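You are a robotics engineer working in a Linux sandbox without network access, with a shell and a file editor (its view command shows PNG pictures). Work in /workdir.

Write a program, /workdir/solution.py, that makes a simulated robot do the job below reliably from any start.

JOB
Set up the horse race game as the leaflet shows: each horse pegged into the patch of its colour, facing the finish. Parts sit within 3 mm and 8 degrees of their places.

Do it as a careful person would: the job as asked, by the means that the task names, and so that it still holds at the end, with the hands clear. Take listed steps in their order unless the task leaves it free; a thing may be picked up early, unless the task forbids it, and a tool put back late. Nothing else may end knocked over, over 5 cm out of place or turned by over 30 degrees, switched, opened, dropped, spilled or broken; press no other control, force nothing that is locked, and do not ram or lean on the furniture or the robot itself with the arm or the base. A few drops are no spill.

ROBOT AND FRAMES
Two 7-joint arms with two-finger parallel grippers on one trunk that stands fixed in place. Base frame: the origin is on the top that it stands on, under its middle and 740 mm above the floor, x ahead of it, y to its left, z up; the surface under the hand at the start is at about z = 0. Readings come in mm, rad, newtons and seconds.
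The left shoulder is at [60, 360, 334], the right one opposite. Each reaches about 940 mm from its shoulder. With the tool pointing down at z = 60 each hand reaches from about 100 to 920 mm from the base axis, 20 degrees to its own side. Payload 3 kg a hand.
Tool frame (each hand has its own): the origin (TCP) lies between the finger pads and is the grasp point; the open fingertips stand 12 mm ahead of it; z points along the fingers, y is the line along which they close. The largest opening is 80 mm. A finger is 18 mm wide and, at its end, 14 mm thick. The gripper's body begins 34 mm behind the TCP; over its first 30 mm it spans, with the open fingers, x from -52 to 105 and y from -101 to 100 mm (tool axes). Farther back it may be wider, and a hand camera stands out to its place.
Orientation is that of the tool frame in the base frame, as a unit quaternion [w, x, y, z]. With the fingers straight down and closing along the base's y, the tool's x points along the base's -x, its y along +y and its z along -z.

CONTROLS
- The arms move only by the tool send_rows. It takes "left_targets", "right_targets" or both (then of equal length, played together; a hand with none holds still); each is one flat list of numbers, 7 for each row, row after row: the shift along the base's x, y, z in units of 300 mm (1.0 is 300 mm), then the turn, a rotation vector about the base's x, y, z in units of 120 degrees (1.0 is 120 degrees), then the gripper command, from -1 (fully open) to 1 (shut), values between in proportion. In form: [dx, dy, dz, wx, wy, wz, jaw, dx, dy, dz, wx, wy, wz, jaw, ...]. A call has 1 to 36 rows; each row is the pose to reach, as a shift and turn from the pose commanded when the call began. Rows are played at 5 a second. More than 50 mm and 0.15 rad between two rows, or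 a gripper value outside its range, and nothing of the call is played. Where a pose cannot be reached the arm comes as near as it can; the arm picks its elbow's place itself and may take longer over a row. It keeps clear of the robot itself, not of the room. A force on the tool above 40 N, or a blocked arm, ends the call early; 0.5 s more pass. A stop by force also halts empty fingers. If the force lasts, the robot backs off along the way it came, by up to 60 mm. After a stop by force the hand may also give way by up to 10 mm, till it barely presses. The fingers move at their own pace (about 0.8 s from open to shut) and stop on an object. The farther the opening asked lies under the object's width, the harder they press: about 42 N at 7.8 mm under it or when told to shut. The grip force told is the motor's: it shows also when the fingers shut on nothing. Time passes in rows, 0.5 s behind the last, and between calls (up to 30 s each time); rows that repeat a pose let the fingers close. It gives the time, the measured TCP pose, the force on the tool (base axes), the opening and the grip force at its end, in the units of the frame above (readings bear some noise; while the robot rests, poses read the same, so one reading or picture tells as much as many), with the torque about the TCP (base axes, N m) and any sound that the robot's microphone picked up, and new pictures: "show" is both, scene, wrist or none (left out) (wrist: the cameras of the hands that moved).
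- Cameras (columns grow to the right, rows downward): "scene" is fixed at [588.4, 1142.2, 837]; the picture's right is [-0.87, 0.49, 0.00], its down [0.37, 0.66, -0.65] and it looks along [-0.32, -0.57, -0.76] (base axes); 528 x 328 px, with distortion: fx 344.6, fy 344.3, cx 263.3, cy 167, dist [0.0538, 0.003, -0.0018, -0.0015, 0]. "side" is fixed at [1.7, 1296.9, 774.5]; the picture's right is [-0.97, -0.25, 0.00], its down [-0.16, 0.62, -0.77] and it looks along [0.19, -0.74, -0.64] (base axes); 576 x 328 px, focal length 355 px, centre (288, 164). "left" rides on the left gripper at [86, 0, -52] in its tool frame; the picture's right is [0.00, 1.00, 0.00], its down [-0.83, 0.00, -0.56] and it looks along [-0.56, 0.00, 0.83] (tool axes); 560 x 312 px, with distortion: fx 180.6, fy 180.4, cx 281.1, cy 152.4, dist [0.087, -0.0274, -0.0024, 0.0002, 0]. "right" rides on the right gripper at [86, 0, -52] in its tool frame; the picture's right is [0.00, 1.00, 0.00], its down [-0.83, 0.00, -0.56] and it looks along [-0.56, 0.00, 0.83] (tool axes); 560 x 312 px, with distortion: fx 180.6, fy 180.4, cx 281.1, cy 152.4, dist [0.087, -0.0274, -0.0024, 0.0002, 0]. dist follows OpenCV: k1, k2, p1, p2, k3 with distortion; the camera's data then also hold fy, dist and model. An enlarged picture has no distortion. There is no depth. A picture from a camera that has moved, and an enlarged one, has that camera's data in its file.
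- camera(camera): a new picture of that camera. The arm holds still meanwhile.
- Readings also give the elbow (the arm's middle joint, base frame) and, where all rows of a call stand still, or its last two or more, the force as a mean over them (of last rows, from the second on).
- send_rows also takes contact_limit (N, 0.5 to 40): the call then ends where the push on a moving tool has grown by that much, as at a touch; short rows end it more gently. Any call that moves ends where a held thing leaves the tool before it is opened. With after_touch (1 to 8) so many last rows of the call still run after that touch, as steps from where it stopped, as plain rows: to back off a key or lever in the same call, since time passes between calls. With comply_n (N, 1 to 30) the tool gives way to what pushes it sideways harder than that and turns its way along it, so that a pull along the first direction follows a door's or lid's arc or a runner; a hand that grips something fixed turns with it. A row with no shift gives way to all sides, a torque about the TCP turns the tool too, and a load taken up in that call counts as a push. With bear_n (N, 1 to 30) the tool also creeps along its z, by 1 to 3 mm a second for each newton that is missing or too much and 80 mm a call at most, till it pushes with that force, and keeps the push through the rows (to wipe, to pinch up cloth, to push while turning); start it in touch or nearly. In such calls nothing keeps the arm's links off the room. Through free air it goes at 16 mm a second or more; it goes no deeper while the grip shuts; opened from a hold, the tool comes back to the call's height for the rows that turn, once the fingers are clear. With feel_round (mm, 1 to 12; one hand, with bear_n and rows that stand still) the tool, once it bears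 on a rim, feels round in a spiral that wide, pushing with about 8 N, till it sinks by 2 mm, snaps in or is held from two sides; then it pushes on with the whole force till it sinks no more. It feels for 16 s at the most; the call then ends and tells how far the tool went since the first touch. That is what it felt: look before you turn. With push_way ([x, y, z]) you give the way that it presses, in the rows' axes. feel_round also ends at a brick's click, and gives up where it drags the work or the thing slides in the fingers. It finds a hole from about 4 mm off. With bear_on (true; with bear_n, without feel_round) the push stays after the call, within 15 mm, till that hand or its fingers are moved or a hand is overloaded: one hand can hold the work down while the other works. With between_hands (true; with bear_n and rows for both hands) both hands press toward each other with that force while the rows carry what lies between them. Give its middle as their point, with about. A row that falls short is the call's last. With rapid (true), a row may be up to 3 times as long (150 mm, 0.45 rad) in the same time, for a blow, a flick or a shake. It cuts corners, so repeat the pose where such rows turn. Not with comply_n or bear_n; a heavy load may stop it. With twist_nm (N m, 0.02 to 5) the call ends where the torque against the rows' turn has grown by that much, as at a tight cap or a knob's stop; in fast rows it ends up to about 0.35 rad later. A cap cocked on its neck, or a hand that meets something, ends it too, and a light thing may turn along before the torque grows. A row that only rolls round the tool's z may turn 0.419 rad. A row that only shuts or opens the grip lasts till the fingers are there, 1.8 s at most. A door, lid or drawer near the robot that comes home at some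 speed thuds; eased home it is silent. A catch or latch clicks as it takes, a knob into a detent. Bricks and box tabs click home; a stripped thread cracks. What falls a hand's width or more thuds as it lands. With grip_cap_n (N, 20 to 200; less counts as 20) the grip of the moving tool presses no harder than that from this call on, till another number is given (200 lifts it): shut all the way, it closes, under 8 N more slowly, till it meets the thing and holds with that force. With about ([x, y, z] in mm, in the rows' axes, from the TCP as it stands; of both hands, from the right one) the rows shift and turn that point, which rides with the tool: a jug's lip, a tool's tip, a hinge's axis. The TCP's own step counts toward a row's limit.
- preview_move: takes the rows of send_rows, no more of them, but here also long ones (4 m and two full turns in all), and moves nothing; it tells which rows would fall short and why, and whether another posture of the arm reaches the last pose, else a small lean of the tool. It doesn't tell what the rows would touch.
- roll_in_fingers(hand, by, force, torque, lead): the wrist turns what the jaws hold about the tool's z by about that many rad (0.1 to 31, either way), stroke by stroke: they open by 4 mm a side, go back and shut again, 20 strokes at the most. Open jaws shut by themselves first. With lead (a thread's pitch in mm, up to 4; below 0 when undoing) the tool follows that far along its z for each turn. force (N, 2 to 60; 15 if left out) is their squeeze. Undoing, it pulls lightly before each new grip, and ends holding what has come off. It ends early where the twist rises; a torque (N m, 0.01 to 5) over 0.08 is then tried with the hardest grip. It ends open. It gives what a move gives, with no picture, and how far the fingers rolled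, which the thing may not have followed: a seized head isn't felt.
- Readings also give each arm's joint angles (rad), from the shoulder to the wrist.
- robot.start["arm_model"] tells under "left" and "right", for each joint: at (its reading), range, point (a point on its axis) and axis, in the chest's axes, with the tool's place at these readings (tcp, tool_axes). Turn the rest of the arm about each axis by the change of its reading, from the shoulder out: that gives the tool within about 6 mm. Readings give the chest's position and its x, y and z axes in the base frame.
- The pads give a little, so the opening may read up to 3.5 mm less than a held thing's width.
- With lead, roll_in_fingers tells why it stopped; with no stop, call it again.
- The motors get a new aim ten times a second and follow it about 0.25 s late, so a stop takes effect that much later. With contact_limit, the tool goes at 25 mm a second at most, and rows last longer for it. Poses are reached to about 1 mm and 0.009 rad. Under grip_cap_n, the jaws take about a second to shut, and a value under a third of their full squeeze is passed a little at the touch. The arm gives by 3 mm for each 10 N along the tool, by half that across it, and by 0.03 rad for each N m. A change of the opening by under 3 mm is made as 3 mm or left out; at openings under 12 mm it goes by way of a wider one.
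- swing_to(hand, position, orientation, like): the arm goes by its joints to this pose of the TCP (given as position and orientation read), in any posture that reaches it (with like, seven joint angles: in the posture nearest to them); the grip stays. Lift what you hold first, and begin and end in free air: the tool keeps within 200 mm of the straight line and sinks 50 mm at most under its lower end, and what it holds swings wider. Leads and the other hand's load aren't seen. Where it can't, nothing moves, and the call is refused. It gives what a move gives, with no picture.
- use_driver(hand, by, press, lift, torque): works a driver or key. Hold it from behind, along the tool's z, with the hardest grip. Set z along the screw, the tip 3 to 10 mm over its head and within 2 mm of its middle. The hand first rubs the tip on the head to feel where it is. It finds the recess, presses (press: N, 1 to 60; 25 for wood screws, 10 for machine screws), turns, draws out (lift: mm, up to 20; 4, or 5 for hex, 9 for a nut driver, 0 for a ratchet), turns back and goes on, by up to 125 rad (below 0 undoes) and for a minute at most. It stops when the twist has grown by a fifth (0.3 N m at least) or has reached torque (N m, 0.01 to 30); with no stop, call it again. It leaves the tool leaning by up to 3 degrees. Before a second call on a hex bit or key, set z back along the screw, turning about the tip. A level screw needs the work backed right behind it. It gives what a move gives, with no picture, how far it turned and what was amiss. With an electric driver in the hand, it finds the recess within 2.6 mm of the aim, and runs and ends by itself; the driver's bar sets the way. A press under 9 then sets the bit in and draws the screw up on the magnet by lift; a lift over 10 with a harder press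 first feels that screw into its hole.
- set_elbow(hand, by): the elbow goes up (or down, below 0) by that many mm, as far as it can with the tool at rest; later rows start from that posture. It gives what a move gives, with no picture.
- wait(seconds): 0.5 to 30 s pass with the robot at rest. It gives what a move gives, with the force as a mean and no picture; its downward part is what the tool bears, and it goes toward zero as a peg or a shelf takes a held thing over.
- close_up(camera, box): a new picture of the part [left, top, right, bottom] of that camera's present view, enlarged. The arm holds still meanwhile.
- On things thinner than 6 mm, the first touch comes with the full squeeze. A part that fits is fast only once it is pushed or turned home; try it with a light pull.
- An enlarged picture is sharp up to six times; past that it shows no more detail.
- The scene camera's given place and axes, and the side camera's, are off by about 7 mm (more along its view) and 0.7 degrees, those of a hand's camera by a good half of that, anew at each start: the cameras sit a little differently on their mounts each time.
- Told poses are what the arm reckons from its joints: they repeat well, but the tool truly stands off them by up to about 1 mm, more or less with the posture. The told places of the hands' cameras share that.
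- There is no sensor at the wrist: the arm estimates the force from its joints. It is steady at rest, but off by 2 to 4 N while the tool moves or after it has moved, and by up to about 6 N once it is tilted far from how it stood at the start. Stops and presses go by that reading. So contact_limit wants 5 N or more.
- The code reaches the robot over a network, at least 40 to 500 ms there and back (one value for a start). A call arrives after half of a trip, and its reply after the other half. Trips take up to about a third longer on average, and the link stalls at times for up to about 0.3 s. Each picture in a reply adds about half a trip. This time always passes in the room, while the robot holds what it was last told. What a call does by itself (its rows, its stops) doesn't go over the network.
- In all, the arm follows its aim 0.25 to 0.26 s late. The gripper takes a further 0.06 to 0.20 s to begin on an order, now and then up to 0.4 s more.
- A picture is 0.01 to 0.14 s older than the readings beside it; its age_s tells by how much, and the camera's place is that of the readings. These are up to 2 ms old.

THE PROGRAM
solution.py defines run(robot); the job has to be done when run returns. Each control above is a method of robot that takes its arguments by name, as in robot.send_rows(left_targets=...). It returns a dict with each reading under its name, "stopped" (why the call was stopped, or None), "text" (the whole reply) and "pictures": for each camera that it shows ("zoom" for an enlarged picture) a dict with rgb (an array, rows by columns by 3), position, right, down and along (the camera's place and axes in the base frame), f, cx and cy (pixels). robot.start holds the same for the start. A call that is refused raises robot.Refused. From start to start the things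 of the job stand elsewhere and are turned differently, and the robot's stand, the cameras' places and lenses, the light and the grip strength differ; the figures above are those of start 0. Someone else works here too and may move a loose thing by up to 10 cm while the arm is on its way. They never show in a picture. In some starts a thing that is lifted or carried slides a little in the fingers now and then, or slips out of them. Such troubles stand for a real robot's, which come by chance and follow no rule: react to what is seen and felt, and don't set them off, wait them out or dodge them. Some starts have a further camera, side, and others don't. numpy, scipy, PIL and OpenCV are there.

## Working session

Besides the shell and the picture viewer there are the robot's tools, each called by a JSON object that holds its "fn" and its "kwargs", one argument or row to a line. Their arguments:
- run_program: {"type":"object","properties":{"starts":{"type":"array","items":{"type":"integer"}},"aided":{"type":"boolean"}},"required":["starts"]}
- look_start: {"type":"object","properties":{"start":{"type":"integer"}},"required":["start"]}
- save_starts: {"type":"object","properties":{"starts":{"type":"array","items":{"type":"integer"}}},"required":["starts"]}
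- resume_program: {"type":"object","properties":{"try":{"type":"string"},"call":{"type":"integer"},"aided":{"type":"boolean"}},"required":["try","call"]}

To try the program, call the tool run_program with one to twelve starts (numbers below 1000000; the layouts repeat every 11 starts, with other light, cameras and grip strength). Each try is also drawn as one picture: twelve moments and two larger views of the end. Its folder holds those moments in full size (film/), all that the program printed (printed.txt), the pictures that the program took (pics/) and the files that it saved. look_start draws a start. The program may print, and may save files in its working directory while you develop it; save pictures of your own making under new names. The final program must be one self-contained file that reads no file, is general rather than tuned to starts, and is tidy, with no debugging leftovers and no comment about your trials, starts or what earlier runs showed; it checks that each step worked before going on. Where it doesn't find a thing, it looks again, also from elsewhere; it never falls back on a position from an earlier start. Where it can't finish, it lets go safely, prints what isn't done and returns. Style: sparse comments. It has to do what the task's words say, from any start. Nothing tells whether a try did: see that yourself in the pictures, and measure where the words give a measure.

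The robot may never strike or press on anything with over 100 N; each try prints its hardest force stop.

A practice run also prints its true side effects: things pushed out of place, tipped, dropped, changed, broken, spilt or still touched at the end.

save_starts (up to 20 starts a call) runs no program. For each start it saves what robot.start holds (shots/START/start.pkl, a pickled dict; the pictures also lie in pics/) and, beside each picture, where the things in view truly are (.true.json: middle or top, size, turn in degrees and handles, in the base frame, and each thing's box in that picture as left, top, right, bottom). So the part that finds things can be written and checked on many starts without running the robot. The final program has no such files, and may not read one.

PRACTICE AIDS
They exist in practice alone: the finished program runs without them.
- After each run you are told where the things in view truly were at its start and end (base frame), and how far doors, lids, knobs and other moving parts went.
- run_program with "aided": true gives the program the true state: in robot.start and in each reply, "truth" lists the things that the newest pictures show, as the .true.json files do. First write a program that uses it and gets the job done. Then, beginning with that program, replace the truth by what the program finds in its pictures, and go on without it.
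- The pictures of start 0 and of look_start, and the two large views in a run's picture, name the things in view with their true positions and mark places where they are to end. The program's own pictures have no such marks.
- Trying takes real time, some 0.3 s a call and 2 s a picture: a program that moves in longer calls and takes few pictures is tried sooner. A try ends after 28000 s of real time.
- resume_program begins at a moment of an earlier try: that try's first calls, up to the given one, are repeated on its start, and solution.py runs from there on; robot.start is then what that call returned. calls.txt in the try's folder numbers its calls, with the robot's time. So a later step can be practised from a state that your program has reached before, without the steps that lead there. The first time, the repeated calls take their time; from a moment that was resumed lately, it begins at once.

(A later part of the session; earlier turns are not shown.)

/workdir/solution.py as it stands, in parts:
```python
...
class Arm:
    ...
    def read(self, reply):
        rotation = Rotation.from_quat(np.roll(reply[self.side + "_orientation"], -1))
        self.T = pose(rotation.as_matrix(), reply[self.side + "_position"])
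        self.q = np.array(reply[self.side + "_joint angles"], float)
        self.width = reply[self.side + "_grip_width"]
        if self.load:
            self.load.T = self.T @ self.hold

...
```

```bash
cd /workdir; ls; wc -l src/*; cat dev/mk.sh; cat dev/wrap.py
```

```text
dev
pics
runs
shots
solution.py
src
src_bak1
src_bak2
src_bak3
src_bak4
src_bak5
src_bak6
src_bak7
src_bak8
start0
   147 src/a_geometry.py
   119 src/b2_models.py
   157 src/b_shapes.py
   117 src/c_kinematics.py
   114 src/d2_matching.py
   139 src/d_vision.py
   297 src/e_motion.py
   132 src/f_cell.py
   119 src/g_finding.py
   277 src/h_planning.py
   258 src/i_survey.py
   355 src/j_job.py
  2231 total
#!/bin/sh
cd /workdir; cat src/a_geometry.py src/b_shapes.py src/b2_models.py src/c_kinematics.py src/d_vision.py src/d2_matching.py src/g_finding.py src/e_motion.py src/f_cell.py src/h_planning.py src/i_survey.py src/j_job.py "$@" > solution.py


# DEV
import pickle,time,sys,io,traceback
np.set_printoptions(precision=1,suppress=True,linewidth=220)
def _show(way):
    if not way[1]: return 'NO WAY'
    o=f'{way[0]:.1f}'
    for st in way[1]:
        if isinstance(st,Station):
            if st.T is None: continue
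            o+=f' [{st.arm.side[0]} c{st.cost:.1f} tilt{angle(st.T[:3,2],-Z_AXIS):.0f} roll{np.degrees(np.arcsin(st.T[2,1])):.0f} at{inv(st.hold.T)[:3,3].round()} w{st.hold.width:.0f}+{st.opening-st.hold.width:.0f}{"" if st.closing is EYE else " HINGE"}]'
        else: o+=f' <meet {st.giver.chain.frames(st.giving)[0,6,:3,3].round()} w{st.hold.width:.0f}>'
    return o
_K=np.array([1,1,1,57.3,57.3,57.3])
class _Rec:
    def __init__(s,robot,log):
        s.robot,s.start,s.Refused,s.log,s.n,s.t=robot,robot.start,robot.Refused,log,0,0
        s.out=open('rec.pkl','wb'); pickle.dump(robot.start,s.out); s.truth=[]
    def __getattr__(s,name):
        def f(**k):
            s.n+=1
            if s.n>1800: s.log('CALL CAP'); raise RuntimeError('call cap')
            try: r=getattr(s.robot,name)(**k)
            except s.Refused as e:
                pickle.dump((name,k,str(e)),s.out); s.log('  REFUSED',name,k.get('hand'),np.array(k.get('position',0)),str(e)[:160]); raise
            q=dict(r); q['pictures']={c:dict(p,rgb=cv2.imencode('.png',p['rgb'])[1].tobytes()) for c,p in r.get('pictures',{}).items()}
            pickle.dump((name,k,q),s.out); s.out.flush(); s.t=r.get('t',s.t); s.truth=r.get('truth') or s.truth
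            if name=='send_rows' and r['stopped']:
                sd='left' if 'left_targets' in k else 'right'
                s.log('   rows',sd[0],len(k[sd+'_targets'])//7,np.array(r[sd+'_position']),'F',np.array(r[sd+'_force']),'w',r[sd+'_grip_width'],str(r['stopped']).split('):')[-1][:50])
            if name=='swing_to' and r['stopped']: s.log('   SWING STOPPED',r['text'][:300])
            for line in r.get('text','').split('\n'):
                if 'sound' in line.lower() or 'heard' in line.lower(): s.log('   SOUND',line[:200])
            return r
        return f
def _snapper(G,R,path):
    """dumps cell states at each advance and stock-taking"""
    import pickle
    out=open(path,'wb'); V=G['View']; init=V.__init__; seen={}
    def init2(s,picture,cast=1,mount=G['EYE'],blockers=()):
        init(s,picture,cast,mount,blockers); s.args=(picture,cast)
    V.__init__=init2
    def solid(b): return ('box',b.T,b.half) if hasattr(b,'half') else ('ball',b.centre,b.extent)
    def state(c):
        things=[c.board,c.leaflet]+c.blocks+c.parts
        return dict(n=R.n,surveyed=c.surveyed,truth=R.truth,things=[(t.T,t.known,t.not_at) for t in things],
                    arms=[dict({k:getattr(a,k) for k in('T','q','width','mount','hold','grasp','opening','reluctance','barred','rest')},load=c.parts.index(a.load) if a.load else None) for a in c.arms])
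    def view(v):
        if getattr(v,'key',None) is None:
            v.key=len(seen); seen[v.key]=1; p,cast=v.args
            pickle.dump(('view',v.key,dict(p,rgb=G['cv2'].imencode('.png',p['rgb'])[1].tobytes()),cast,G['inv'](v.told)@v.T,[solid(b) for b in v.blockers]),out)
        return v.key
    adv,stock=G['advance'],G['take_stock']
    def advance(c,name,slot,*a):
        pickle.dump(('advance',state(c),name,slot),out); out.flush(); return adv(c,name,slot,*a)
    def take_stock(c,views,*a,**k):
        pickle.dump(('stock',state(c),[view(v) for v in views]),out); out.flush(); return stock(c,views,*a,**k)
    G['advance'],G['take_stock']=advance,take_stock
_run=run
def run(robot):
    G=globals(); file=open('log.txt','w'); t0=time.process_time()
    def log(*a): print(f'{R.n:4d} {R.t:6.1f} {time.process_time()-t0:4.0f}',*a,file=file,flush=True)
    R=_Rec(robot,log); depth=[]; sup=[]; held=[]; G['LOG']=log; _snapper(G,R,'snap.pkl')
    def tr(name,centre):
        ts=[t for t in R.truth if name in t['name']]
        if not ts: return ''
        t=min(ts,key=lambda t:np.linalg.norm(centre-t['centre'])); return f"| true {np.array(t['centre'])-centre} yaw {t['yaw']} tilt {t.get('tilt')}"
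    def hook(name,before=None,after=None):
        f=G[name]
        def g(*a,**k):
            if before: before(*a,**k)
            depth.append(name)
            try: r=f(*a,**k)
            except Halt as e:
                if len(depth)<3: log('HALT in',name,e)
                raise
            finally: depth.pop()
            if after: after(r,*a,**k)
            return r
        G[name]=g
    names={HORSE:'horse',FENCE:'fence',CUP:'cup',POST:'post',BEAM:'beam',BOARD:'board'}
    def refined(r,shape,T,views,*a,**k):
        sup.append(r[1])
        if depth and depth[-1] in('inspect','aim','hand_over','review'):
            v=views[0]; ax=v.tool if depth[-1]=='gauge' else EYE; C=apply(r[0],shape.centre)
            d=np.r_[(C-apply(T,shape.centre))@ax[:3,:3],untwist(r[0]@inv(T))[3:]@ax[:3,:3]*57.3]
            log('    fit',depth[-1],names[shape],f'{r[1]:.2f}',d,f'yaw {heading(r[0][:3,0]):.1f} tilt {angle(r[0][:3,2],Z_AXIS):.1f}',tr(names[shape],C))
    hook('refine',None,refined)
    hook('glimpse_board',None,lambda r,c:log('glimpse',round(r.score,2),r.T is not None and (r.T[:2,3],round(heading(r.T[:3,0])))))
    hook('find_board',None,lambda r,c:log('board',c.board.T[:3,3],round(heading(c.board.T[:3,0]),1)))
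    hook('align_camera',None,lambda r,a,*_:log('align',a.side,r,untwist(a.mount)*_K,a.cell.board.T[:3,3],round(heading(a.cell.board.T[:3,0]),1)))
    hook('tour',None,lambda r,*a,**k:log('tour',[v.eye for v in r]))
    hook('search',None,lambda r,th,*a,**k:log('   search',th.name,[(round(float(f.score),2),*apply(f.T,th.shape.centre).round().astype(int).tolist()) for f in r[:5]]))
    hook('tumbled_finds',None,lambda r,th,*a,**k:log('   tumbled',th.name,[(round(float(f.score),2),*apply(f.T,th.shape.centre).round().astype(int).tolist(),round(angle(f.T[:3,2],Z_AXIS))) for f in ranked(r)[:4]]))
    hook('is_doubtful',None,lambda r,th,*a:r and log('   doubtful',th.name))
    hook('take_stock',None,lambda r,c,v,*a:log('stock; missing',[p.name for p in c.parts+c.blocks if not p.known],c.leaflet.T is not None))
    hook('hunt',lambda c,p,*a:log('HUNT',p.name),lambda r,c,p,*a:log(' found',p.name,p.centre,f'tilt {angle(p.T[:3,2],Z_AXIS):.0f}',len(p.rivals),tr(p.name,p.centre)))
    hook('plan',None,lambda r,c,p,g:log(' plan',p.name,p.centre,_show(r)))
    hook('fill',lambda c,n,s:log('=== ',n,s[:3,3]))
    for n in('pick','hand_over','place'): hook(n,(lambda n:lambda *a:log(' ',n))(n))
    for n in('inspect','aim'): hook(n)
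    hook('close_on',None,lambda r,a,h:log('   closed',r,a.width,h.width))
    hook('insert',None,lambda r,a,t,*_:log('   INSERT',r,round(height_over(a,t),1),(a.T-t)[:3,3]))
    def gauged(r,a,v,**k):
        d=a.hold@inv(a.grasp); C=a.load.centre
        log('    gauge',' '.join(f'{s:.2f}' for s in sup[:8]),f'n{len(sup)} {max(sup):.2f}','SLID' if a.grasp is not held[0] else '',(a.hold-held[0])[:3,3],(untwist(a.hold@inv(held[0]))*_K)[3:],f'tilt {angle(a.load.T[:3,2],Z_AXIS):.1f}',tr(names[a.load.shape],C))
    def gauging(a,v,**k): sup.clear(); held[:]=[a.grasp]
    hook('gauge',gauging,gauged)
    hook('check_seat',lambda *a:sup.clear(),lambda r,c,p,seat,v:log('    seat',p.name,r,p.T is seat,' '.join(f'{s:.2f}' for s in sup),tr(names[p.shape],apply(seat,p.shape.centre))))
    hook('review',lambda c:log('REVIEW')); hook('set_aside',lambda *a:log('SET ASIDE'))
    hook('make_room',lambda c,p,g:log('MAKE ROOM',p.name,p.centre))
    hook('shove',lambda c,p,s:log('SHOVE',p.name,p.centre,s.arm.side,f'tilt {angle(s.T[:3,2],-Z_AXIS):.0f}',s.T[:3,3],s.closing[:3,3]),lambda r,c,p,s:log('  shoved to',p.centre,tr(p.name,p.centre)))
    _run(R); log('end')
```

```bash
cd /workdir; cat src/j_job.py
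```

```text
# ---------------------------------------------------------------- handling the parts

TOUCH, MOST_SHOVES = 8, 6
HELD_FAST, HELD_LOOSELY = (1, .6, 1, .8, .5, .8), (5, .6, 5, .8, 8, .8)


def inspect(arm, part):
    """Fits a resting part to a new picture, in each pose that it was thought to have: the picture, and its pose or None."""
    shape, finds = part.shape, [Find(max(BORNE_OUT, .52 - .05 * part.doubts), None)]
    view = arm.look(shape.corners(part.T, 18))
    for guess in [part.T] + part.rivals:
        T, support = refine(shape, guess, [view], on_level(shape, guess, .6), blockers=arm.cell.obstructions(part))
        if shape.offset(T, guess) < 8:
            finds.append(Find(support - .03 * (guess is not part.T), T))
    part.rivals = []
    return view, ranked(finds)[0].T


def gauge(arm, view, pressed=False):
    """Measures how the held part lies between the fingers, which counts as changed only where that fits clearly better.

    A part that was just pressed down may have turned about the pads, but hardly slid along them.
    """
    part, blockers = arm.load, arm.cell.obstructions(arm.load)

    def fit(slack, x=0, z=0, pitch=0):
        start = view.tool @ shift(x, 0, z) @ turn("y", pitch) @ arm.grasp
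        T, support = refine(part.shape, start, [view], slack, view.tool, blockers=blockers)
        return support, inv(view.tool) @ T

    support, hold = fit(HELD_FAST)
    if pressed:
        fits = [fit(HELD_FAST, pitch=pitch) for pitch in (-9, -6, -3, 3, 6, 9)]
    else:
        fits = [fit(HELD_LOOSELY, *slip) for slip in [np.zeros(3), *np.diag([4, 4, 7]), *-np.diag([4, 4, 7])]]
    if support < BORNE_OUT + .1 * (not pressed):
        fits += [fit(HELD_LOOSELY, *slip) for slip in lattice((0, -9, 9), (0, -9, 9), (0, -14, 14, -28, 28))]
    better, slid = max(fits, key=lambda pair: pair[0])
    if better > max(support + .06, BORNE_OUT):
        arm.take(part, slid)
    elif support > BORNE_OUT:
        arm.hold = hold
    part.T, arm.is_gauged = arm.T @ arm.hold, max(support, better) > BORNE_OUT
    return max(support, better)


def close_on(arm, hold):
    """Shuts the fingers; True if what they have is as wide as meant."""
    opening = arm.opening
    arm.grip(0)
    if abs(arm.width - hold.width) < 4.5:
        return True
    arm.grip(opening)
    return False


def pick(cell, part, station):
    arm = station.arm
    arm.other.park()
    arm.grip(station.opening)
    arm.approach(station.q, up=RISE)
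    view, seen = inspect(arm, part)
    if seen is None:
        part.doubts += 1
        return hunt(cell, part, [view])
    if part.shape.offset(seen, part.T) > 8:
        part.T = seen
        return
    target = seen @ inv(part.T) @ station.T @ inv(view.tool) @ arm.T
    across = (station.T if part.shape.is_round else part.T @ inv(station.hold.T))[:3, 1]
    way_in = shift(*22 * unit(Z_AXIS - across[2] * across))
    arm.slide(shift(z=RISE - 30) @ way_in @ target, way_in @ target, target, contact_limit=TOUCH)
    if arm.T[2, 3] - target[2, 3] > 3.5 or not close_on(arm, station.hold):
        arm.rise(RISE)
        arm.barred.append(station.q)
        part.known = False
        raise Halt(f"the {part.name} was missed")
    arm.take(part, station.hold.T)
    for margin in (12, 40):
        arm.rise(RISE)
        if gauge(arm, arm.look(part.shape.corners(part.T, margin))) > BORNE_OUT:
            break


def hand_over(cell, part, meeting):
    giver, taker = meeting.giver, meeting.taker
    taker.park()
    taker.grip(meeting.hold.width + 14)
    giver.approach(meeting.giving)
    taker.approach(meeting.taking, back=BACK_OFF)
    planned = giver.hold
    gauge(giver, giver.look(part.shape.corners(part.T, 12)))
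    if part.shape.offset(planned, giver.hold) > 5:
        return
    view = taker.look(part.shape.corners(part.T, 15))
    seen, support = refine(part.shape, part.T, [view], (2, 2, 2, .6, .6, .6), giver.T)
    target = (seen if support > BORNE_OUT else part.T) @ inv(planned) @ meeting.T @ inv(view.tool) @ taker.T
    taker.slide(target @ shift(z=8 - BACK_OFF), target, contact_limit=TOUCH)
    if np.linalg.norm((taker.T - target)[:3, 3]) > 3.5 or not close_on(taker, meeting.hold):
        taker.slide(taker.T @ shift(z=-BACK_OFF), contact_limit=2 * TOUCH)
        taker.barred.append(meeting.taking)
        raise Halt(f"the {part.name} was not handed over")
    giver.load = None
    taker.take(part, inv(meeting.T) @ planned)
    giver.grip(giver.width + 11)
    giver.slide(giver.T @ shift(z=-BACK_OFF), contact_limit=2 * TOUCH)
    giver.park()
    gauge(taker, taker.look(part.shape.corners(part.T, 12)))


def aim(arm, seat):
    """The tool pose that brings the held part to a pose on the board, by one picture of both."""
    cell, part = arm.cell, arm.load
    view = arm.look(np.vstack([part.shape.corners(part.T, 6), part.shape.corners(cell.board.T @ seat, 30)]))
    gauge(arm, view)
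    blockers = cell.part_solids()
    board, support = refine(BOARD, cell.board.T, [view], (5, 5, 1, .15, .15, 2), blockers=blockers, most=900)
    if support < BORNE_OUT or np.linalg.norm(((board - cell.board.T) @ seat)[:3, 3]) > BOARD_DRIFT:
        arm.rise(RISE)
        find_board(cell)
        raise Halt("the board was not where it had been")
    cell.move_floor(cell.board, levelled(board, cell.board.T[2, 3]))
    return board @ seat @ inv(arm.hold) @ inv(view.tool) @ arm.T


def height_over(arm, target):
    """How far the higher end of the held part is from being down."""
    ends = apply(arm.hold, arm.load.shape.corners())
    return (apply(arm.T, ends) - apply(target, ends))[:, 2].max()


def insert(arm, target, seat):
    """Lowers the held part onto its place, feeling for the holes if it stands on their rims; True once it is down."""
    part, hold = arm.load, arm.hold
    arm.slide(shift(z=PEG + 3) @ target, shift(z=-4) @ target, step=4, contact_limit=6)
    landed = height_over(arm, target)
    if arm.is_gauged and 3 < landed < PEG + 8:
        arm.feel_down()
    if not -8 < height_over(arm, target) < max(6, landed - PEG + 2):
        return False
    view = arm.look(part.shape.corners(part.T, 12))
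    seen, support = refine(part.shape, seat, [view], SEAT_SLACK, seat, blockers=arm.cell.obstructions(part))
    is_seen_down = support > max(BORNE_OUT, gauge(arm, view, pressed=True) - .05) and part.shape.offset(seen, seat) < 3.5
    return is_seen_down or part.shape.offset(hold, arm.hold) < 5


def push_home(arm, closing):
    """Turns a fence that stands ajar about its one peg, between loosened fingers, till the other peg drops in."""
    arm.load = None
    arm.grip(19)
    home = closing @ arm.T
    arm.slide(shift(*6 * unit((home - arm.T)[:3, 3])) @ home, step=2, contact_limit=6)
    arm.slide(home, step=3)


def release(arm, opening):
    arm.load = None
    arm.grip(opening)
    arm.rise(RISE)


def place(cell, part, slot, station):
    arm = station.arm
    seat = inv(cell.board.T) @ station.T @ station.hold.T
    arm.other.park()
    arm.approach(station.q, up=RISE)
    target = aim(arm, seat)
    for _ in range(3):
        if part.shape.offset(station.hold.T, arm.hold) > 5:
            return arm.rise(max(0, target[2, 3] + RISE - arm.T[2, 3]))
        arm.slide(shift(z=max(0, PEG + 5 - height_over(arm, target))) @ arm.T, shift(z=PEG + 9) @ target, contact_limit=2 * TOUCH)
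        target = aim(arm, seat)
        if insert(arm, target, cell.board.T @ slot):
            if station.closing is not EYE:
                push_home(arm, station.closing)
            release(arm, station.opening + 6 * (station.closing is not EYE))
            part.T = cell.board.T @ slot
            part.known = check_seat(cell, part, part.T, [arm.look(part.shape.corners(part.T, 18))])
            if not cell.is_seated(part):
                raise Halt(f"the {part.name} is not seen to be down")
            return
    arm.rise(RISE)
    arm.barred.append(station.q)
    raise Halt(f"the {part.name} did not go in")


def set_aside(cell, arm):
    """Lays the held part down on a free spot of the table, if it can in a way in which it rests."""
    part, things, opening = arm.load, cell.solids(arm.load), min(80, arm.width + 14)
    spots, rng = table_spots(cell), np.random.default_rng(len(arm.barred))
    spots = spots[clearance(cell.leaflet.solids() + KEEP_OFF, spots, 100) > 70]
    hanging = shift(z=2 + arm.outline()[:, 2].max()) @ DOWNWARD @ arm.hold
    for rests in (resting_poses(part.shape, [0]), [hanging]):
        poses = np.array([shift(x, y) @ turn("z", rng.uniform(0, 360)) @ rng.choice(rests) @ rng.choice(part.shape.symmetries)
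                          for x, y, _ in rng.choice(spots, 3000)])
        tools = poses @ inv(arm.hold)
        free = (tools[:, 2, 2] < -.4) & (clearance(things[1:], apply(poses, part.shape.hull)).min(1) > 20)
        tools = tools[free & (clearance(things, apply(tools, hand_points(opening, fine=False))).min(1) > 1)][:200]
        q, cost = arm.free_postures(tools, shift(z=RISE) @ tools, things, arm.other.berth(arm.other.rest))
        if np.isfinite(cost).any():
            arm.other.park()
            arm.approach(q[cost.argmin()], up=RISE)
            return put_down(arm)
    raise Halt(f"there is no room to lay down the {part.name}")


def put_down(arm):
    """Lowers the held part till it bears on something, and lets go."""
    part = arm.load
    arm.slide(shift(z=-apply(part.T, part.shape.hull)[:, 2].min() - 5) @ arm.T, contact_limit=6)
    part.known = False
    release(arm, min(80, arm.width + 14))


def shove(cell, part, station):
    """Pushes a part along with the shut fingers."""
    arm, way = station.arm, unit(station.closing[:3, 3])
    arm.other.park()
    arm.grip(0)
    arm.approach(station.q, up=RISE)
    view, seen = inspect(arm, part)
    if seen is None and not part.is_sure:
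        part.not_at.append(part.centre)
        return hunt(cell, part, [view])
    if seen is not None and part.shape.offset(seen, part.T) > 8:
        part.T = seen
        return
    moved = np.zeros(3) if seen is None else apply(seen, part.shape.centre) - part.centre
    start, part.known = shift(*(moved @ way) * way) @ station.T @ inv(view.tool) @ arm.T, False
    if not arm.slide(shift(z=30) @ start, start, contact_limit=TOUCH):
        arm.slide(station.closing @ start, contact_limit=TOUCH)
        part.T = shift(*(arm.T - start)[:2, 3]) @ part.T
        arm.slide(shift(*-4 * way) @ arm.T)
    arm.rise(RISE)


# ---------------------------------------------------------------- the job

def choose(cell, parts, goal):
    """That one of the parts that is easiest to bring to the goal, and the way; those on or right by the board come first."""
    strays = [part for part in parts if clearance(cell.board.solids(), part.centre, 50) < 40 and part.shoves < MOST_SHOVES]
    best = None
    for part in sorted(strays or parts, key=lambda part: np.linalg.norm(part.centre - goal[:3, 3])):
        if best is None or best[0] > HANDOVER_COST + 2:
            way = *plan(cell, part, goal), part
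            best = min(best or way, way, key=lambda way: way[0])
    return best[2], best[1]


def make_room(cell, part, goal):
    """Moves a part that has no way to its goal, or one that is in the way there, to where it is easier to handle."""
    blocked = not leavings(cell, part, goal, holds_of(part.shape), cell.arms, 2)
    spot = goal[:3, 3] if blocked else part.centre
    near = [other for other in cell.loose() if clearance(other.solids(), spot, 200) < 110 and other.shoves < MOST_SHOVES]
    for other in sorted(near, key=lambda other: clearance(other.solids(), spot, 200) + 30 * other.shoves):
        other.shoves += 1
        for station in takings(cell, other, holds_of(other.shape), 2)[:1]:
            pick(cell, other, station)
            return set_aside(cell, station.arm) if station.arm.load else None
        station = shoving(cell, other)
        if station:
            return shove(cell, other, station)
    part.known = False
    raise Stuck(f"there is no way to bring the {part.name} to its place")


def advance(cell, name, slot):
    """Takes the next step towards having a part in this slot."""
    for part in cell.parts:
        if part.T is not None and not part.known:
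            attempt(hunt, cell, part)
            return
    parts, goal = [part for part in cell.parts if part.name == name and not cell.is_seated(part)], cell.board.T @ slot
    if any(arm.load not in parts + [None] for arm in cell.arms):
        return empty_hands(cell)
    if name == "beam" and "post" in dict(cell.unfilled()):
        raise Stuck("the posts are not up")
    if not any(part.known for part in parts):
        return hunt(cell, parts[0])
    part, steps = choose(cell, [part for part in parts if cell.holder(part)] or [part for part in parts if part.known], goal)
    if not steps and cell.holder(part):
        set_aside(cell, cell.holder(part))
    elif not steps:
        make_room(cell, part, goal)
    elif not cell.holder(part):
        pick(cell, part, steps[0])
    elif len(steps) > 2:
        hand_over(cell, part, steps[1])
    else:
        place(cell, part, slot, steps[1])


def attempt(step, *arguments):
    """Takes a step, and gives the trouble that ended it, if any."""
    try:
        step(*arguments)
    except Halt as trouble:
        print("Setback:", trouble)
        return trouble
    return None


def empty_hands(cell):
    for arm in cell.arms:
        for _ in range(3):
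            if arm.load:
                attempt(set_aside, cell, arm)
        if arm.load:
            attempt(put_down, arm)


def fill(cell, name, slot):
    """Works at a slot till it is filled or too much has gone wrong, starting afresh with empty hands now and then."""
    for _ in range(3):
        for arm in cell.arms:
            arm.barred.clear()
        setbacks = []
        for _ in range(24):
            if not cell.is_filled(name, slot) and len(setbacks) < 4 and not any(isinstance(trouble, Stuck) for trouble in setbacks):
                setbacks += filter(None, [attempt(advance, cell, name, slot)])
        empty_hands(cell)
        if Lost in map(type, setbacks):
            return


def review(cell):
    """Checks the board and each part on it from above, and from other sides what is left in doubt."""
    slots, views = {part: inv(cell.board.T) @ part.T for part in cell.parts if cell.is_seated(part)}, []
    for _ in range(3):
        for view in tour(cell, np.array([part.centre for part in slots]), views) if slots else ():
            confirm_board(cell, view)
            views.append(view)
        for part, slot in slots.items():
            part.known = check_seat(cell, part, cell.board.T @ slot, views)
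        slots = {part: slot for part, slot in slots.items() if not cell.is_seated(part)}


def run(robot):
    cell = Cell(robot)
    try:
        get_ready(cell)
        for _ in range(4):
            for name, slot in cell.unfilled():
                fill(cell, name, slot)
            attempt(review, cell)
            if not cell.unfilled():
                break
    except (Halt, robot.Refused) as trouble:
        print("Stopped:", trouble)
    for arm in cell.arms:
        attempt(arm.park)
    undone = ", ".join(name for name, _ in cell.unfilled())
    print(f"Not set up: {undone}" if undone else "The game is set up.")
```

```bash
cd /workdir; cp -r src src_bak9; sh dev/mk.sh dev/wrap.py; python3 -c "import ast;ast.parse(open('solution.py').read())"; cat src/i_survey.py
```

```text
# ---------------------------------------------------------------- looking round

Outlook = namedtuple("Outlook", "arm q cost shown")
SURE, BORNE_OUT, OUTLOOK_HEIGHT = .6, .42, 325
BOARD_DRIFT, SEAT_SLACK = 8, (2, 2, 1, .5, .5, 1)


def outlooks(cell, spots, earlier):
    """Postures high over the table, each with the spots that it shows well and from a side not yet taken."""
    lo, hi = spots.min(0), spots.max(0)
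    more = max(0, 200 - (hi[1] - lo[1]) / 2)
    poses = np.array([shift(x, y, OUTLOOK_HEIGHT) @ turn("z", bearing) @ DOWNWARD @ turn("y", tilt) for x, y, bearing, tilt in
                      lattice((200, 330, 460), span(lo[1] - more, hi[1] + more, 130), np.arange(0, 360, 45), (0, -14))])
    taken, found = [unit(view.eye - spots) * view.shows(spots)[:, None] for view in earlier], []
    for arm in cell.arms:
        q, cost = arm.best_postures(poses)
        easy = np.flatnonzero(cost < 4)
        for i in easy[arm.is_free(q[easy])] if len(easy) else ():
            camera = poses[i] @ CAMERA
            d, ray = apply(inv(camera), spots), camera[:3, 3] - spots
            shown = (np.abs(d[:, 0]) < .98 * d[:, 2]) & (d[:, 1] > -.66 * d[:, 2]) & (d[:, 1] < .12 * d[:, 2]) & (dot(ray, ray) < 580 ** 2)
            for side in taken:
                shown &= dot(side, unit(ray)) < .9
            shown[shown] = ~hidden(STAND + cell.leaflet.solids()[:1], spots[shown], camera[:3, 3])
            found.append(Outlook(arm, q[i], cost[i] + arm.reluctance, shown))
    return found


def tour(cell, spots, earlier=(), most=7):
    """Pictures from above that together show the spots."""
    options, wanted, views = outlooks(cell, spots, earlier), np.ones(len(spots), bool), []
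    while options and len(views) < most:
        options.sort(key=lambda option: (option.shown & wanted).sum() / (8 + option.cost - option.arm.other.is_parked))
        arm, q, _, shown = options.pop()
        new = spots[shown & wanted]
        if len(new) <= len(spots) / 150:
            break
        if arm.other.park() and arm.go(q):
            views.append(arm.look(np.vstack(new[:, None] + lattice((-45, 45), (-45, 45), (-15, 40))), 3))
            wanted &= ~(shown & views[-1].shows(spots))
    return views


def spots_round(cell, centre, reach):
    """Places on the table, within reach of a centre along x and y, where a part may be."""
    lo, hi = np.maximum(centre[:2] - reach, [20, -2000]), np.minimum(centre[:2] + reach, [630, 2000])
    spots = lattice(span(lo[0], hi[0], 25), span(lo[1], hi[1], 25), (15,))
    return spots[(clearance(STAND, spots) > 20) & (clearance(cell.leaflet.solids(), spots) > 13)]


def table_spots(cell):
    return spots_round(cell, cell.board.centre + [0, 20, 0], np.array([400, 490]))


def glimpse_board(cell):
    """The likeliest pose of the board by the fixed cameras."""
    best = Find(0, None)
    for camera in sorted({"scene", "side"} & set(cell.robot.start["pictures"])):
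        if best.score < SURE + .15:
            picture = cell.photograph(camera, np.zeros(2), np.full(2, 1000.))
            view = View(picture, colour_cast(picture["rgb"]), blockers=STAND + [solid for arm in cell.arms for solid in arm.body()])
            best = max([best] + search(cell.board, [Plan(view, (0, -900), (750, 900), 4)], spots=4), key=lambda find: find.score)
    return best


def find_board(cell):
    """Finds the board with a hand's camera, first near where it is thought to be."""
    views = []
    for reach, most in ((170, 1), (260, 3), (600, 5)):
        centre = cell.board.centre
        views += tour(cell, spots_round(cell, centre, reach), views, most)
        plans = [Plan(view, (0, centre[1] - reach - 200), (750, centre[1] + reach + 200), 4) for view in views]
        for score, T in distinct(BOARD, search(cell.board, plans, blockers=cell.part_solids(), spots=4), 30, 2):
            if score < SURE:
                T, score = lock_on_board(max(plans, key=lambda plan: plan.worth(T[:3, 3], BOARD.size / 3)).view, T)
            if score > SURE:
                return cell.move_floor(cell.board, levelled(T, BOARD_HEIGHT))
    raise Halt("the board was not found")


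def confirm_board(cell, view):
    """Sets a picture right by the board in it, or finds the board anew if it isn't where it had been."""
    board, support = refine(BOARD, cell.board.T, [view], on_level(BOARD, cell.board.T), most=900, blockers=cell.part_solids())
    if support > BORNE_OUT and BOARD.offset(board, cell.board.T) < BOARD_DRIFT:
        view.remount(inv(view.told) @ cell.board.T @ inv(board) @ view.T)
    else:
        find_board(cell)


def tool_pose_to_see(target, distance, elevation, bearing):
    """The tool pose that has the target a little above the middle of the picture."""
    return (shift(*target) @ turn("z", bearing) @ turn("y", elevation) @ shift(-distance)
            @ turn("y", -52) @ DOWNWARD @ shift(*-CAMERA[:3, 3]))


def align_camera(arm, count, give):
    """Learns how the hand's camera sits from pictures of the board, taken from several sides."""
    cell, views, taken = arm.cell, [], []
    near = np.clip(apply(inv(cell.board.T), arm.chain.shoulder)[0], -70, 70)
    distances, elevations, bearings = lattice((230, 290, 380), (38, 50, 65, 80), np.arange(0, 360, 20)).T
    arm.other.park()
    for along, across in ((1, 0), (.2, 0), (1, 30), (.6, -30))[:count]:
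        target = apply(cell.board.T, np.array([near * along, across, 0]))
        q, cost = arm.best_postures(np.array([tool_pose_to_see(target, *way) for way in zip(distances, elevations, bearings)]))
        cost += 2 * (distances > 300) + 1.5 * (elevations < 45) + sum(3 * np.cos(np.radians(bearings - old)).clip(0) ** 2 for old in taken)
        for i in np.argsort(cost)[:25]:
            if cost[i] < 10 and arm.is_free(q[i])[0] and arm.go(q[i]):
                taken.append(bearings[i])
                views.append(arm.look(target + lattice((-1, 1), (-1, 1), (0,)) * distances[i] / 4))
                break
    result = calibrate(views, cell.board.T, give)
    if result:
        arm.mount, cell.board.T = result
    return bool(result)


def is_doubtful(thing, plans, blockers):
    """Whether the pictures show the place of a thing well, but not the thing."""
    if max(plan.worth(thing.centre, thing.shape.size / 3) for plan in plans) < .6:
        return False
    find = judge(thing, thing.T, plans, blockers)
    return find.score < SURE - .1 or thing.shape.offset(find.T, thing.T) > 6


def check_seat(cell, part, seat, views):
    """Whether the pictures show the part down in this seat or standing on its rims; if so, its pose is noted."""
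    shape, reach, blockers = part.shape, PEG_REACH[part.shape], cell.obstructions(part)
    shares = [view.shows(apply(seat, shape.skin[::20]), blockers).mean() for view in views]
    views = [view for view, share in zip(views, shares) if share > max(.15, .7 * max(shares))]
    leans = [shift(z=PEG / 2) @ turn("y", np.degrees(np.arcsin(side * PEG / (2 * reach)))) for side in (1, -1) if reach]
    fits = [refine(shape, seat @ guess, views, SEAT_SLACK, seat, blockers=blockers) for guess in [EYE, shift(z=PEG)] + leans]
    T, support = max(fits, key=lambda fit: fit[1])
    if fits[0][1] > max(BORNE_OUT, support - .06) and shape.offset(fits[0][0], seat) < 4 + shape.size / 100:
        part.T = seat
    elif support > BORNE_OUT + .05 * (1 + part.doubts):
        part.T = T
    else:
        return False
    part.rivals = []
    return True


def find_fixtures(cell, views):
    shares = [view.shows(apply(cell.board.T, BOARD.skin[::50])).mean() for view in views]
    if cell.surveyed and max(shares, default=0) > .35:
        confirm_board(cell, views[np.argmax(shares)])
    x, y = cell.board.centre[:2]
    if cell.leaflet.T is None:
        finds = search(cell.leaflet, [Plan(view, (x + 140, y - 400), (720, y + 400), 4) for view in views], spots=3)
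        cell.leaflet.T = finds[0].T if finds and finds[0].score > .45 else None
    sheet = cell.leaflet.solids()[:1]
    blockers = sheet + cell.part_solids()
    plans = [Plan(view, (-60, y - 520), (720, y + 600), 4, sheet, [cell.board]) for view in views]
    for block in cell.blocks:
        if not block.known or is_doubtful(block, plans, blockers):
            finds = search(block, plans, blockers=blockers, spots=3)
            if finds and finds[0].score > .45:
                cell.move_floor(block, finds[0].T)


def unclaimed(cell, part, finds):
    """Those finds that are not some known part, with less credit for unlikely ones, the best first."""
    taken, kept = [solid for other in cell.parts if other.known for solid in other.solids()], []
    for score, T in finds:
        refuted = any(np.linalg.norm(apply(T, part.shape.centre) - spot) < 15 for spot in part.not_at)
        on_rims = T[2, 2] > .99 and T[2, 3] > BLOCK_HEIGHT + PEG / 2
        outside = T[0, 3] > 675 or (T[1, 3] < cell.board.T[1, 3] - NEXT_GAME and part.shape is not BEAM)
        if (clearance(taken, apply(T, part.shape.skin[::7])) < .5).mean() < .15:
            kept.append(Find(score - .2 * refuted - .15 * outside - .04 * on_rims, T))
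    return ranked(kept)


def tumbled_finds(part, seeds, plans, floors, blockers):
    poses = [find.T for seed in distinct(part.shape, seeds, part.shape.size, 2)
             for find in tumble(part, apply(seed.T, part.shape.centre), plans, floors)]
    return [Find(score - .1, T) for score, T in (judge(part, T, plans, blockers, 12) for T in poses)]


def take_stock(cell, views, wanted=None):
    """Checks what is known against the pictures, and searches them for whatever is missing; less will do for a wanted part."""
    find_fixtures(cell, views)
    y, floors, sheet = cell.board.centre[1], cell.floors(), cell.leaflet.solids()[:1]
    known, searched = [cell.board], {}
    plans = [Plan(view, (-60, y - 560), (720, y + 620), 2, sheet, known) for view in views]
    for part in cell.parts:
        if part.known and not cell.holder(part) and not cell.is_seated(part):
            part.known = not is_doubtful(part, plans, floors + sheet)
    for name, slot in cell.unfilled() if cell.surveyed else ():
        lost = [part for part in cell.parts if part.name == name and not part.known]
        if lost and not any(part.known and part.shape.offset(part.T, cell.board.T @ slot) < 15 for part in cell.parts):
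            lost[0].known = check_seat(cell, lost[0], cell.board.T @ slot, views)
    known += [part for part in cell.parts if part.known]
    for part in [part for part in cell.parts[::-1] if not part.known]:
        if part.name not in searched:
            spots = {FENCE: 20, POST: 8}.get(part.shape, 10 if part.colour == "black" else 4)
            searched[part.name] = search(part, plans, floors, floors + sheet, spots)
        finds = unclaimed(cell, part, searched[part.name])
        if cell.surveyed and finds and finds[0].score < .9:
            finds = ranked(finds + unclaimed(cell, part, tumbled_finds(part, finds, plans, floors, floors + sheet)))
        if finds and finds[0].score > SURE - .13 * (part is wanted):
            near = [find for find in finds if find.score > finds[0].score - .15 and part.shape.offset(find.T, finds[0].T) < 70]
            part.T, *part.rivals = [find.T for find in distinct(part.shape, near, 6, 4)]
            part.known, part.is_sure = True, finds[0].score > SURE
            known.append(part)


def hunt(cell, part, views=()):
    """Looks for a part, first from two sides round its last place, then all over the table and from other sides."""
    last, rounds = part.T, [[table_spots(cell)]] * 2
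    if last is not None:
        rounds.insert(0, [spots_round(cell, part.centre, reach) for reach in (125, 90)])
    part.T, part.known = None, False
    for post in cell.parts:
        if part.shape is BEAM and post.shape is POST and cell.is_seated(post):
            post.known = False
    for left, regions in zip(range(len(rounds))[::-1], rounds):
        for spots in regions:
            views = [*tour(cell, spots, views), *views]
        take_stock(cell, views, None if left else part)
        if part.known:
            return
        if last is not None:
            part.not_at.append(apply(last, part.shape.centre))
    raise Lost(f"the {part.name} was not found")


def get_ready(cell):
    """Finds the board, learns the hands' cameras and surveys the table."""
    glimpse = glimpse_board(cell)
    for arm in cell.arms:
        if arm.T[2, 3] < OUTLOOK_HEIGHT:
            arm.rise(OUTLOOK_HEIGHT + 10 - arm.T[2, 3])
    for arm in cell.arms:
        arm.choose_rest()
        arm.park()
    if glimpse.score < SURE:
        glimpse = max(glimpse, glimpse_board(cell), key=lambda find: find.score)
    if glimpse.T is None:
        raise Halt("the board was not found")
    cell.board.T = glimpse.T
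    for _ in range(3):
        find_board(cell)
        for arm in cell.arms:
            arm.choose_rest()
        near, far = sorted(cell.arms, key=lambda arm: abs(arm.chain.shoulder[1] - cell.board.centre[1]))
        if align_camera(near, 4, 30):
            break
    else:
        raise Halt("the board could not be measured")
    far.reluctance = 0 if align_camera(far, 3, .5) else 4
    views = []
    for _ in range(2):
        if cell.leaflet.T is None or not all(thing.known for thing in cell.blocks + cell.parts):
            views += tour(cell, table_spots(cell), views)
            take_stock(cell, views)
    cell.surveyed = True
```

{"fn": "run_program", "kwargs": {
  "starts": [661]
}}

```text
start 661: the program ran to its end; ended at 908 s after 489 calls; force stops 1, the hardest at 40 N; side effects: none; picture: runs/032_start661/film.png
truly, at the start (base frame, mm): race track board middle [361.0, 276.0, 11.0], turned -90.0 degrees; red horse middle [353.0, 211.0, 28.0], turned 156.0 degrees; blue horse middle [307.0, 754.0, 25.0], turned -60.0 degrees; yellow horse middle [467.0, 573.0, 25.0], turned 84.0 degrees; purple horse middle [162.0, 492.0, 25.0], turned -148.0 degrees; orange horse middle [464.0, 664.0, 25.0], turned 68.0 degrees; black horse middle [393.0, 682.0, 25.0], turned 173.0 degrees; white fence middle [216.0, -4.0, 30.0], turned -92.0 degrees; white fence middle [261.0, -5.0, 30.0], turned -92.0 degrees; white fence middle [123.0, -16.0, 20.0], turned 61.0 degrees; white fence middle [351.0, -9.0, 30.0], turned -92.0 degrees; striped post middle [408.0, 37.0, 58.0], turned -92.0 degrees; striped post middle [406.0, -11.0, 58.0], turned -92.0 degrees; little gold cup middle [547.0, 22.0, 25.0], turned 60.0 degrees; finish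 beam middle [347.0, -110.0, 13.0], turned -87.0 degrees; race game leaflet middle [620.0, 269.0, 133.0], turned -89.0 degrees
truly, at the end (base frame, mm): race track board middle [361.0, 276.0, 11.0], turned -90.0 degrees; red horse middle [451.0, 409.0, 37.0], turned -90.0 degrees; blue horse middle [414.0, 345.0, 37.0], turned -90.0 degrees; yellow horse middle [378.0, 408.0, 37.0], turned -90.0 degrees; purple horse middle [342.0, 344.0, 37.0], turned -90.0 degrees; orange horse middle [307.0, 409.0, 37.0], turned -90.0 degrees; black horse middle [270.0, 344.0, 37.0], turned -90.0 degrees; white fence middle [238.0, 380.0, 32.0], turned 90.0 degrees; white fence middle [483.0, 252.0, 32.0], turned -90.0 degrees; white fence middle [239.0, 253.0, 32.0], turned -90.0 degrees; white fence middle [482.0, 381.0, 32.0], turned -90.0 degrees; striped post middle [483.0, 160.0, 60.0], turned -17.0 degrees; striped post middle [239.0, 160.0, 60.0], turned 178.0 degrees; little gold cup middle [379.0, 119.0, 37.0], turned 120.0 degrees; finish beam middle [362.0, 161.0, 110.0], turned 90.0 degrees
Setback: the orange horse slipped out
The game is set up.
```

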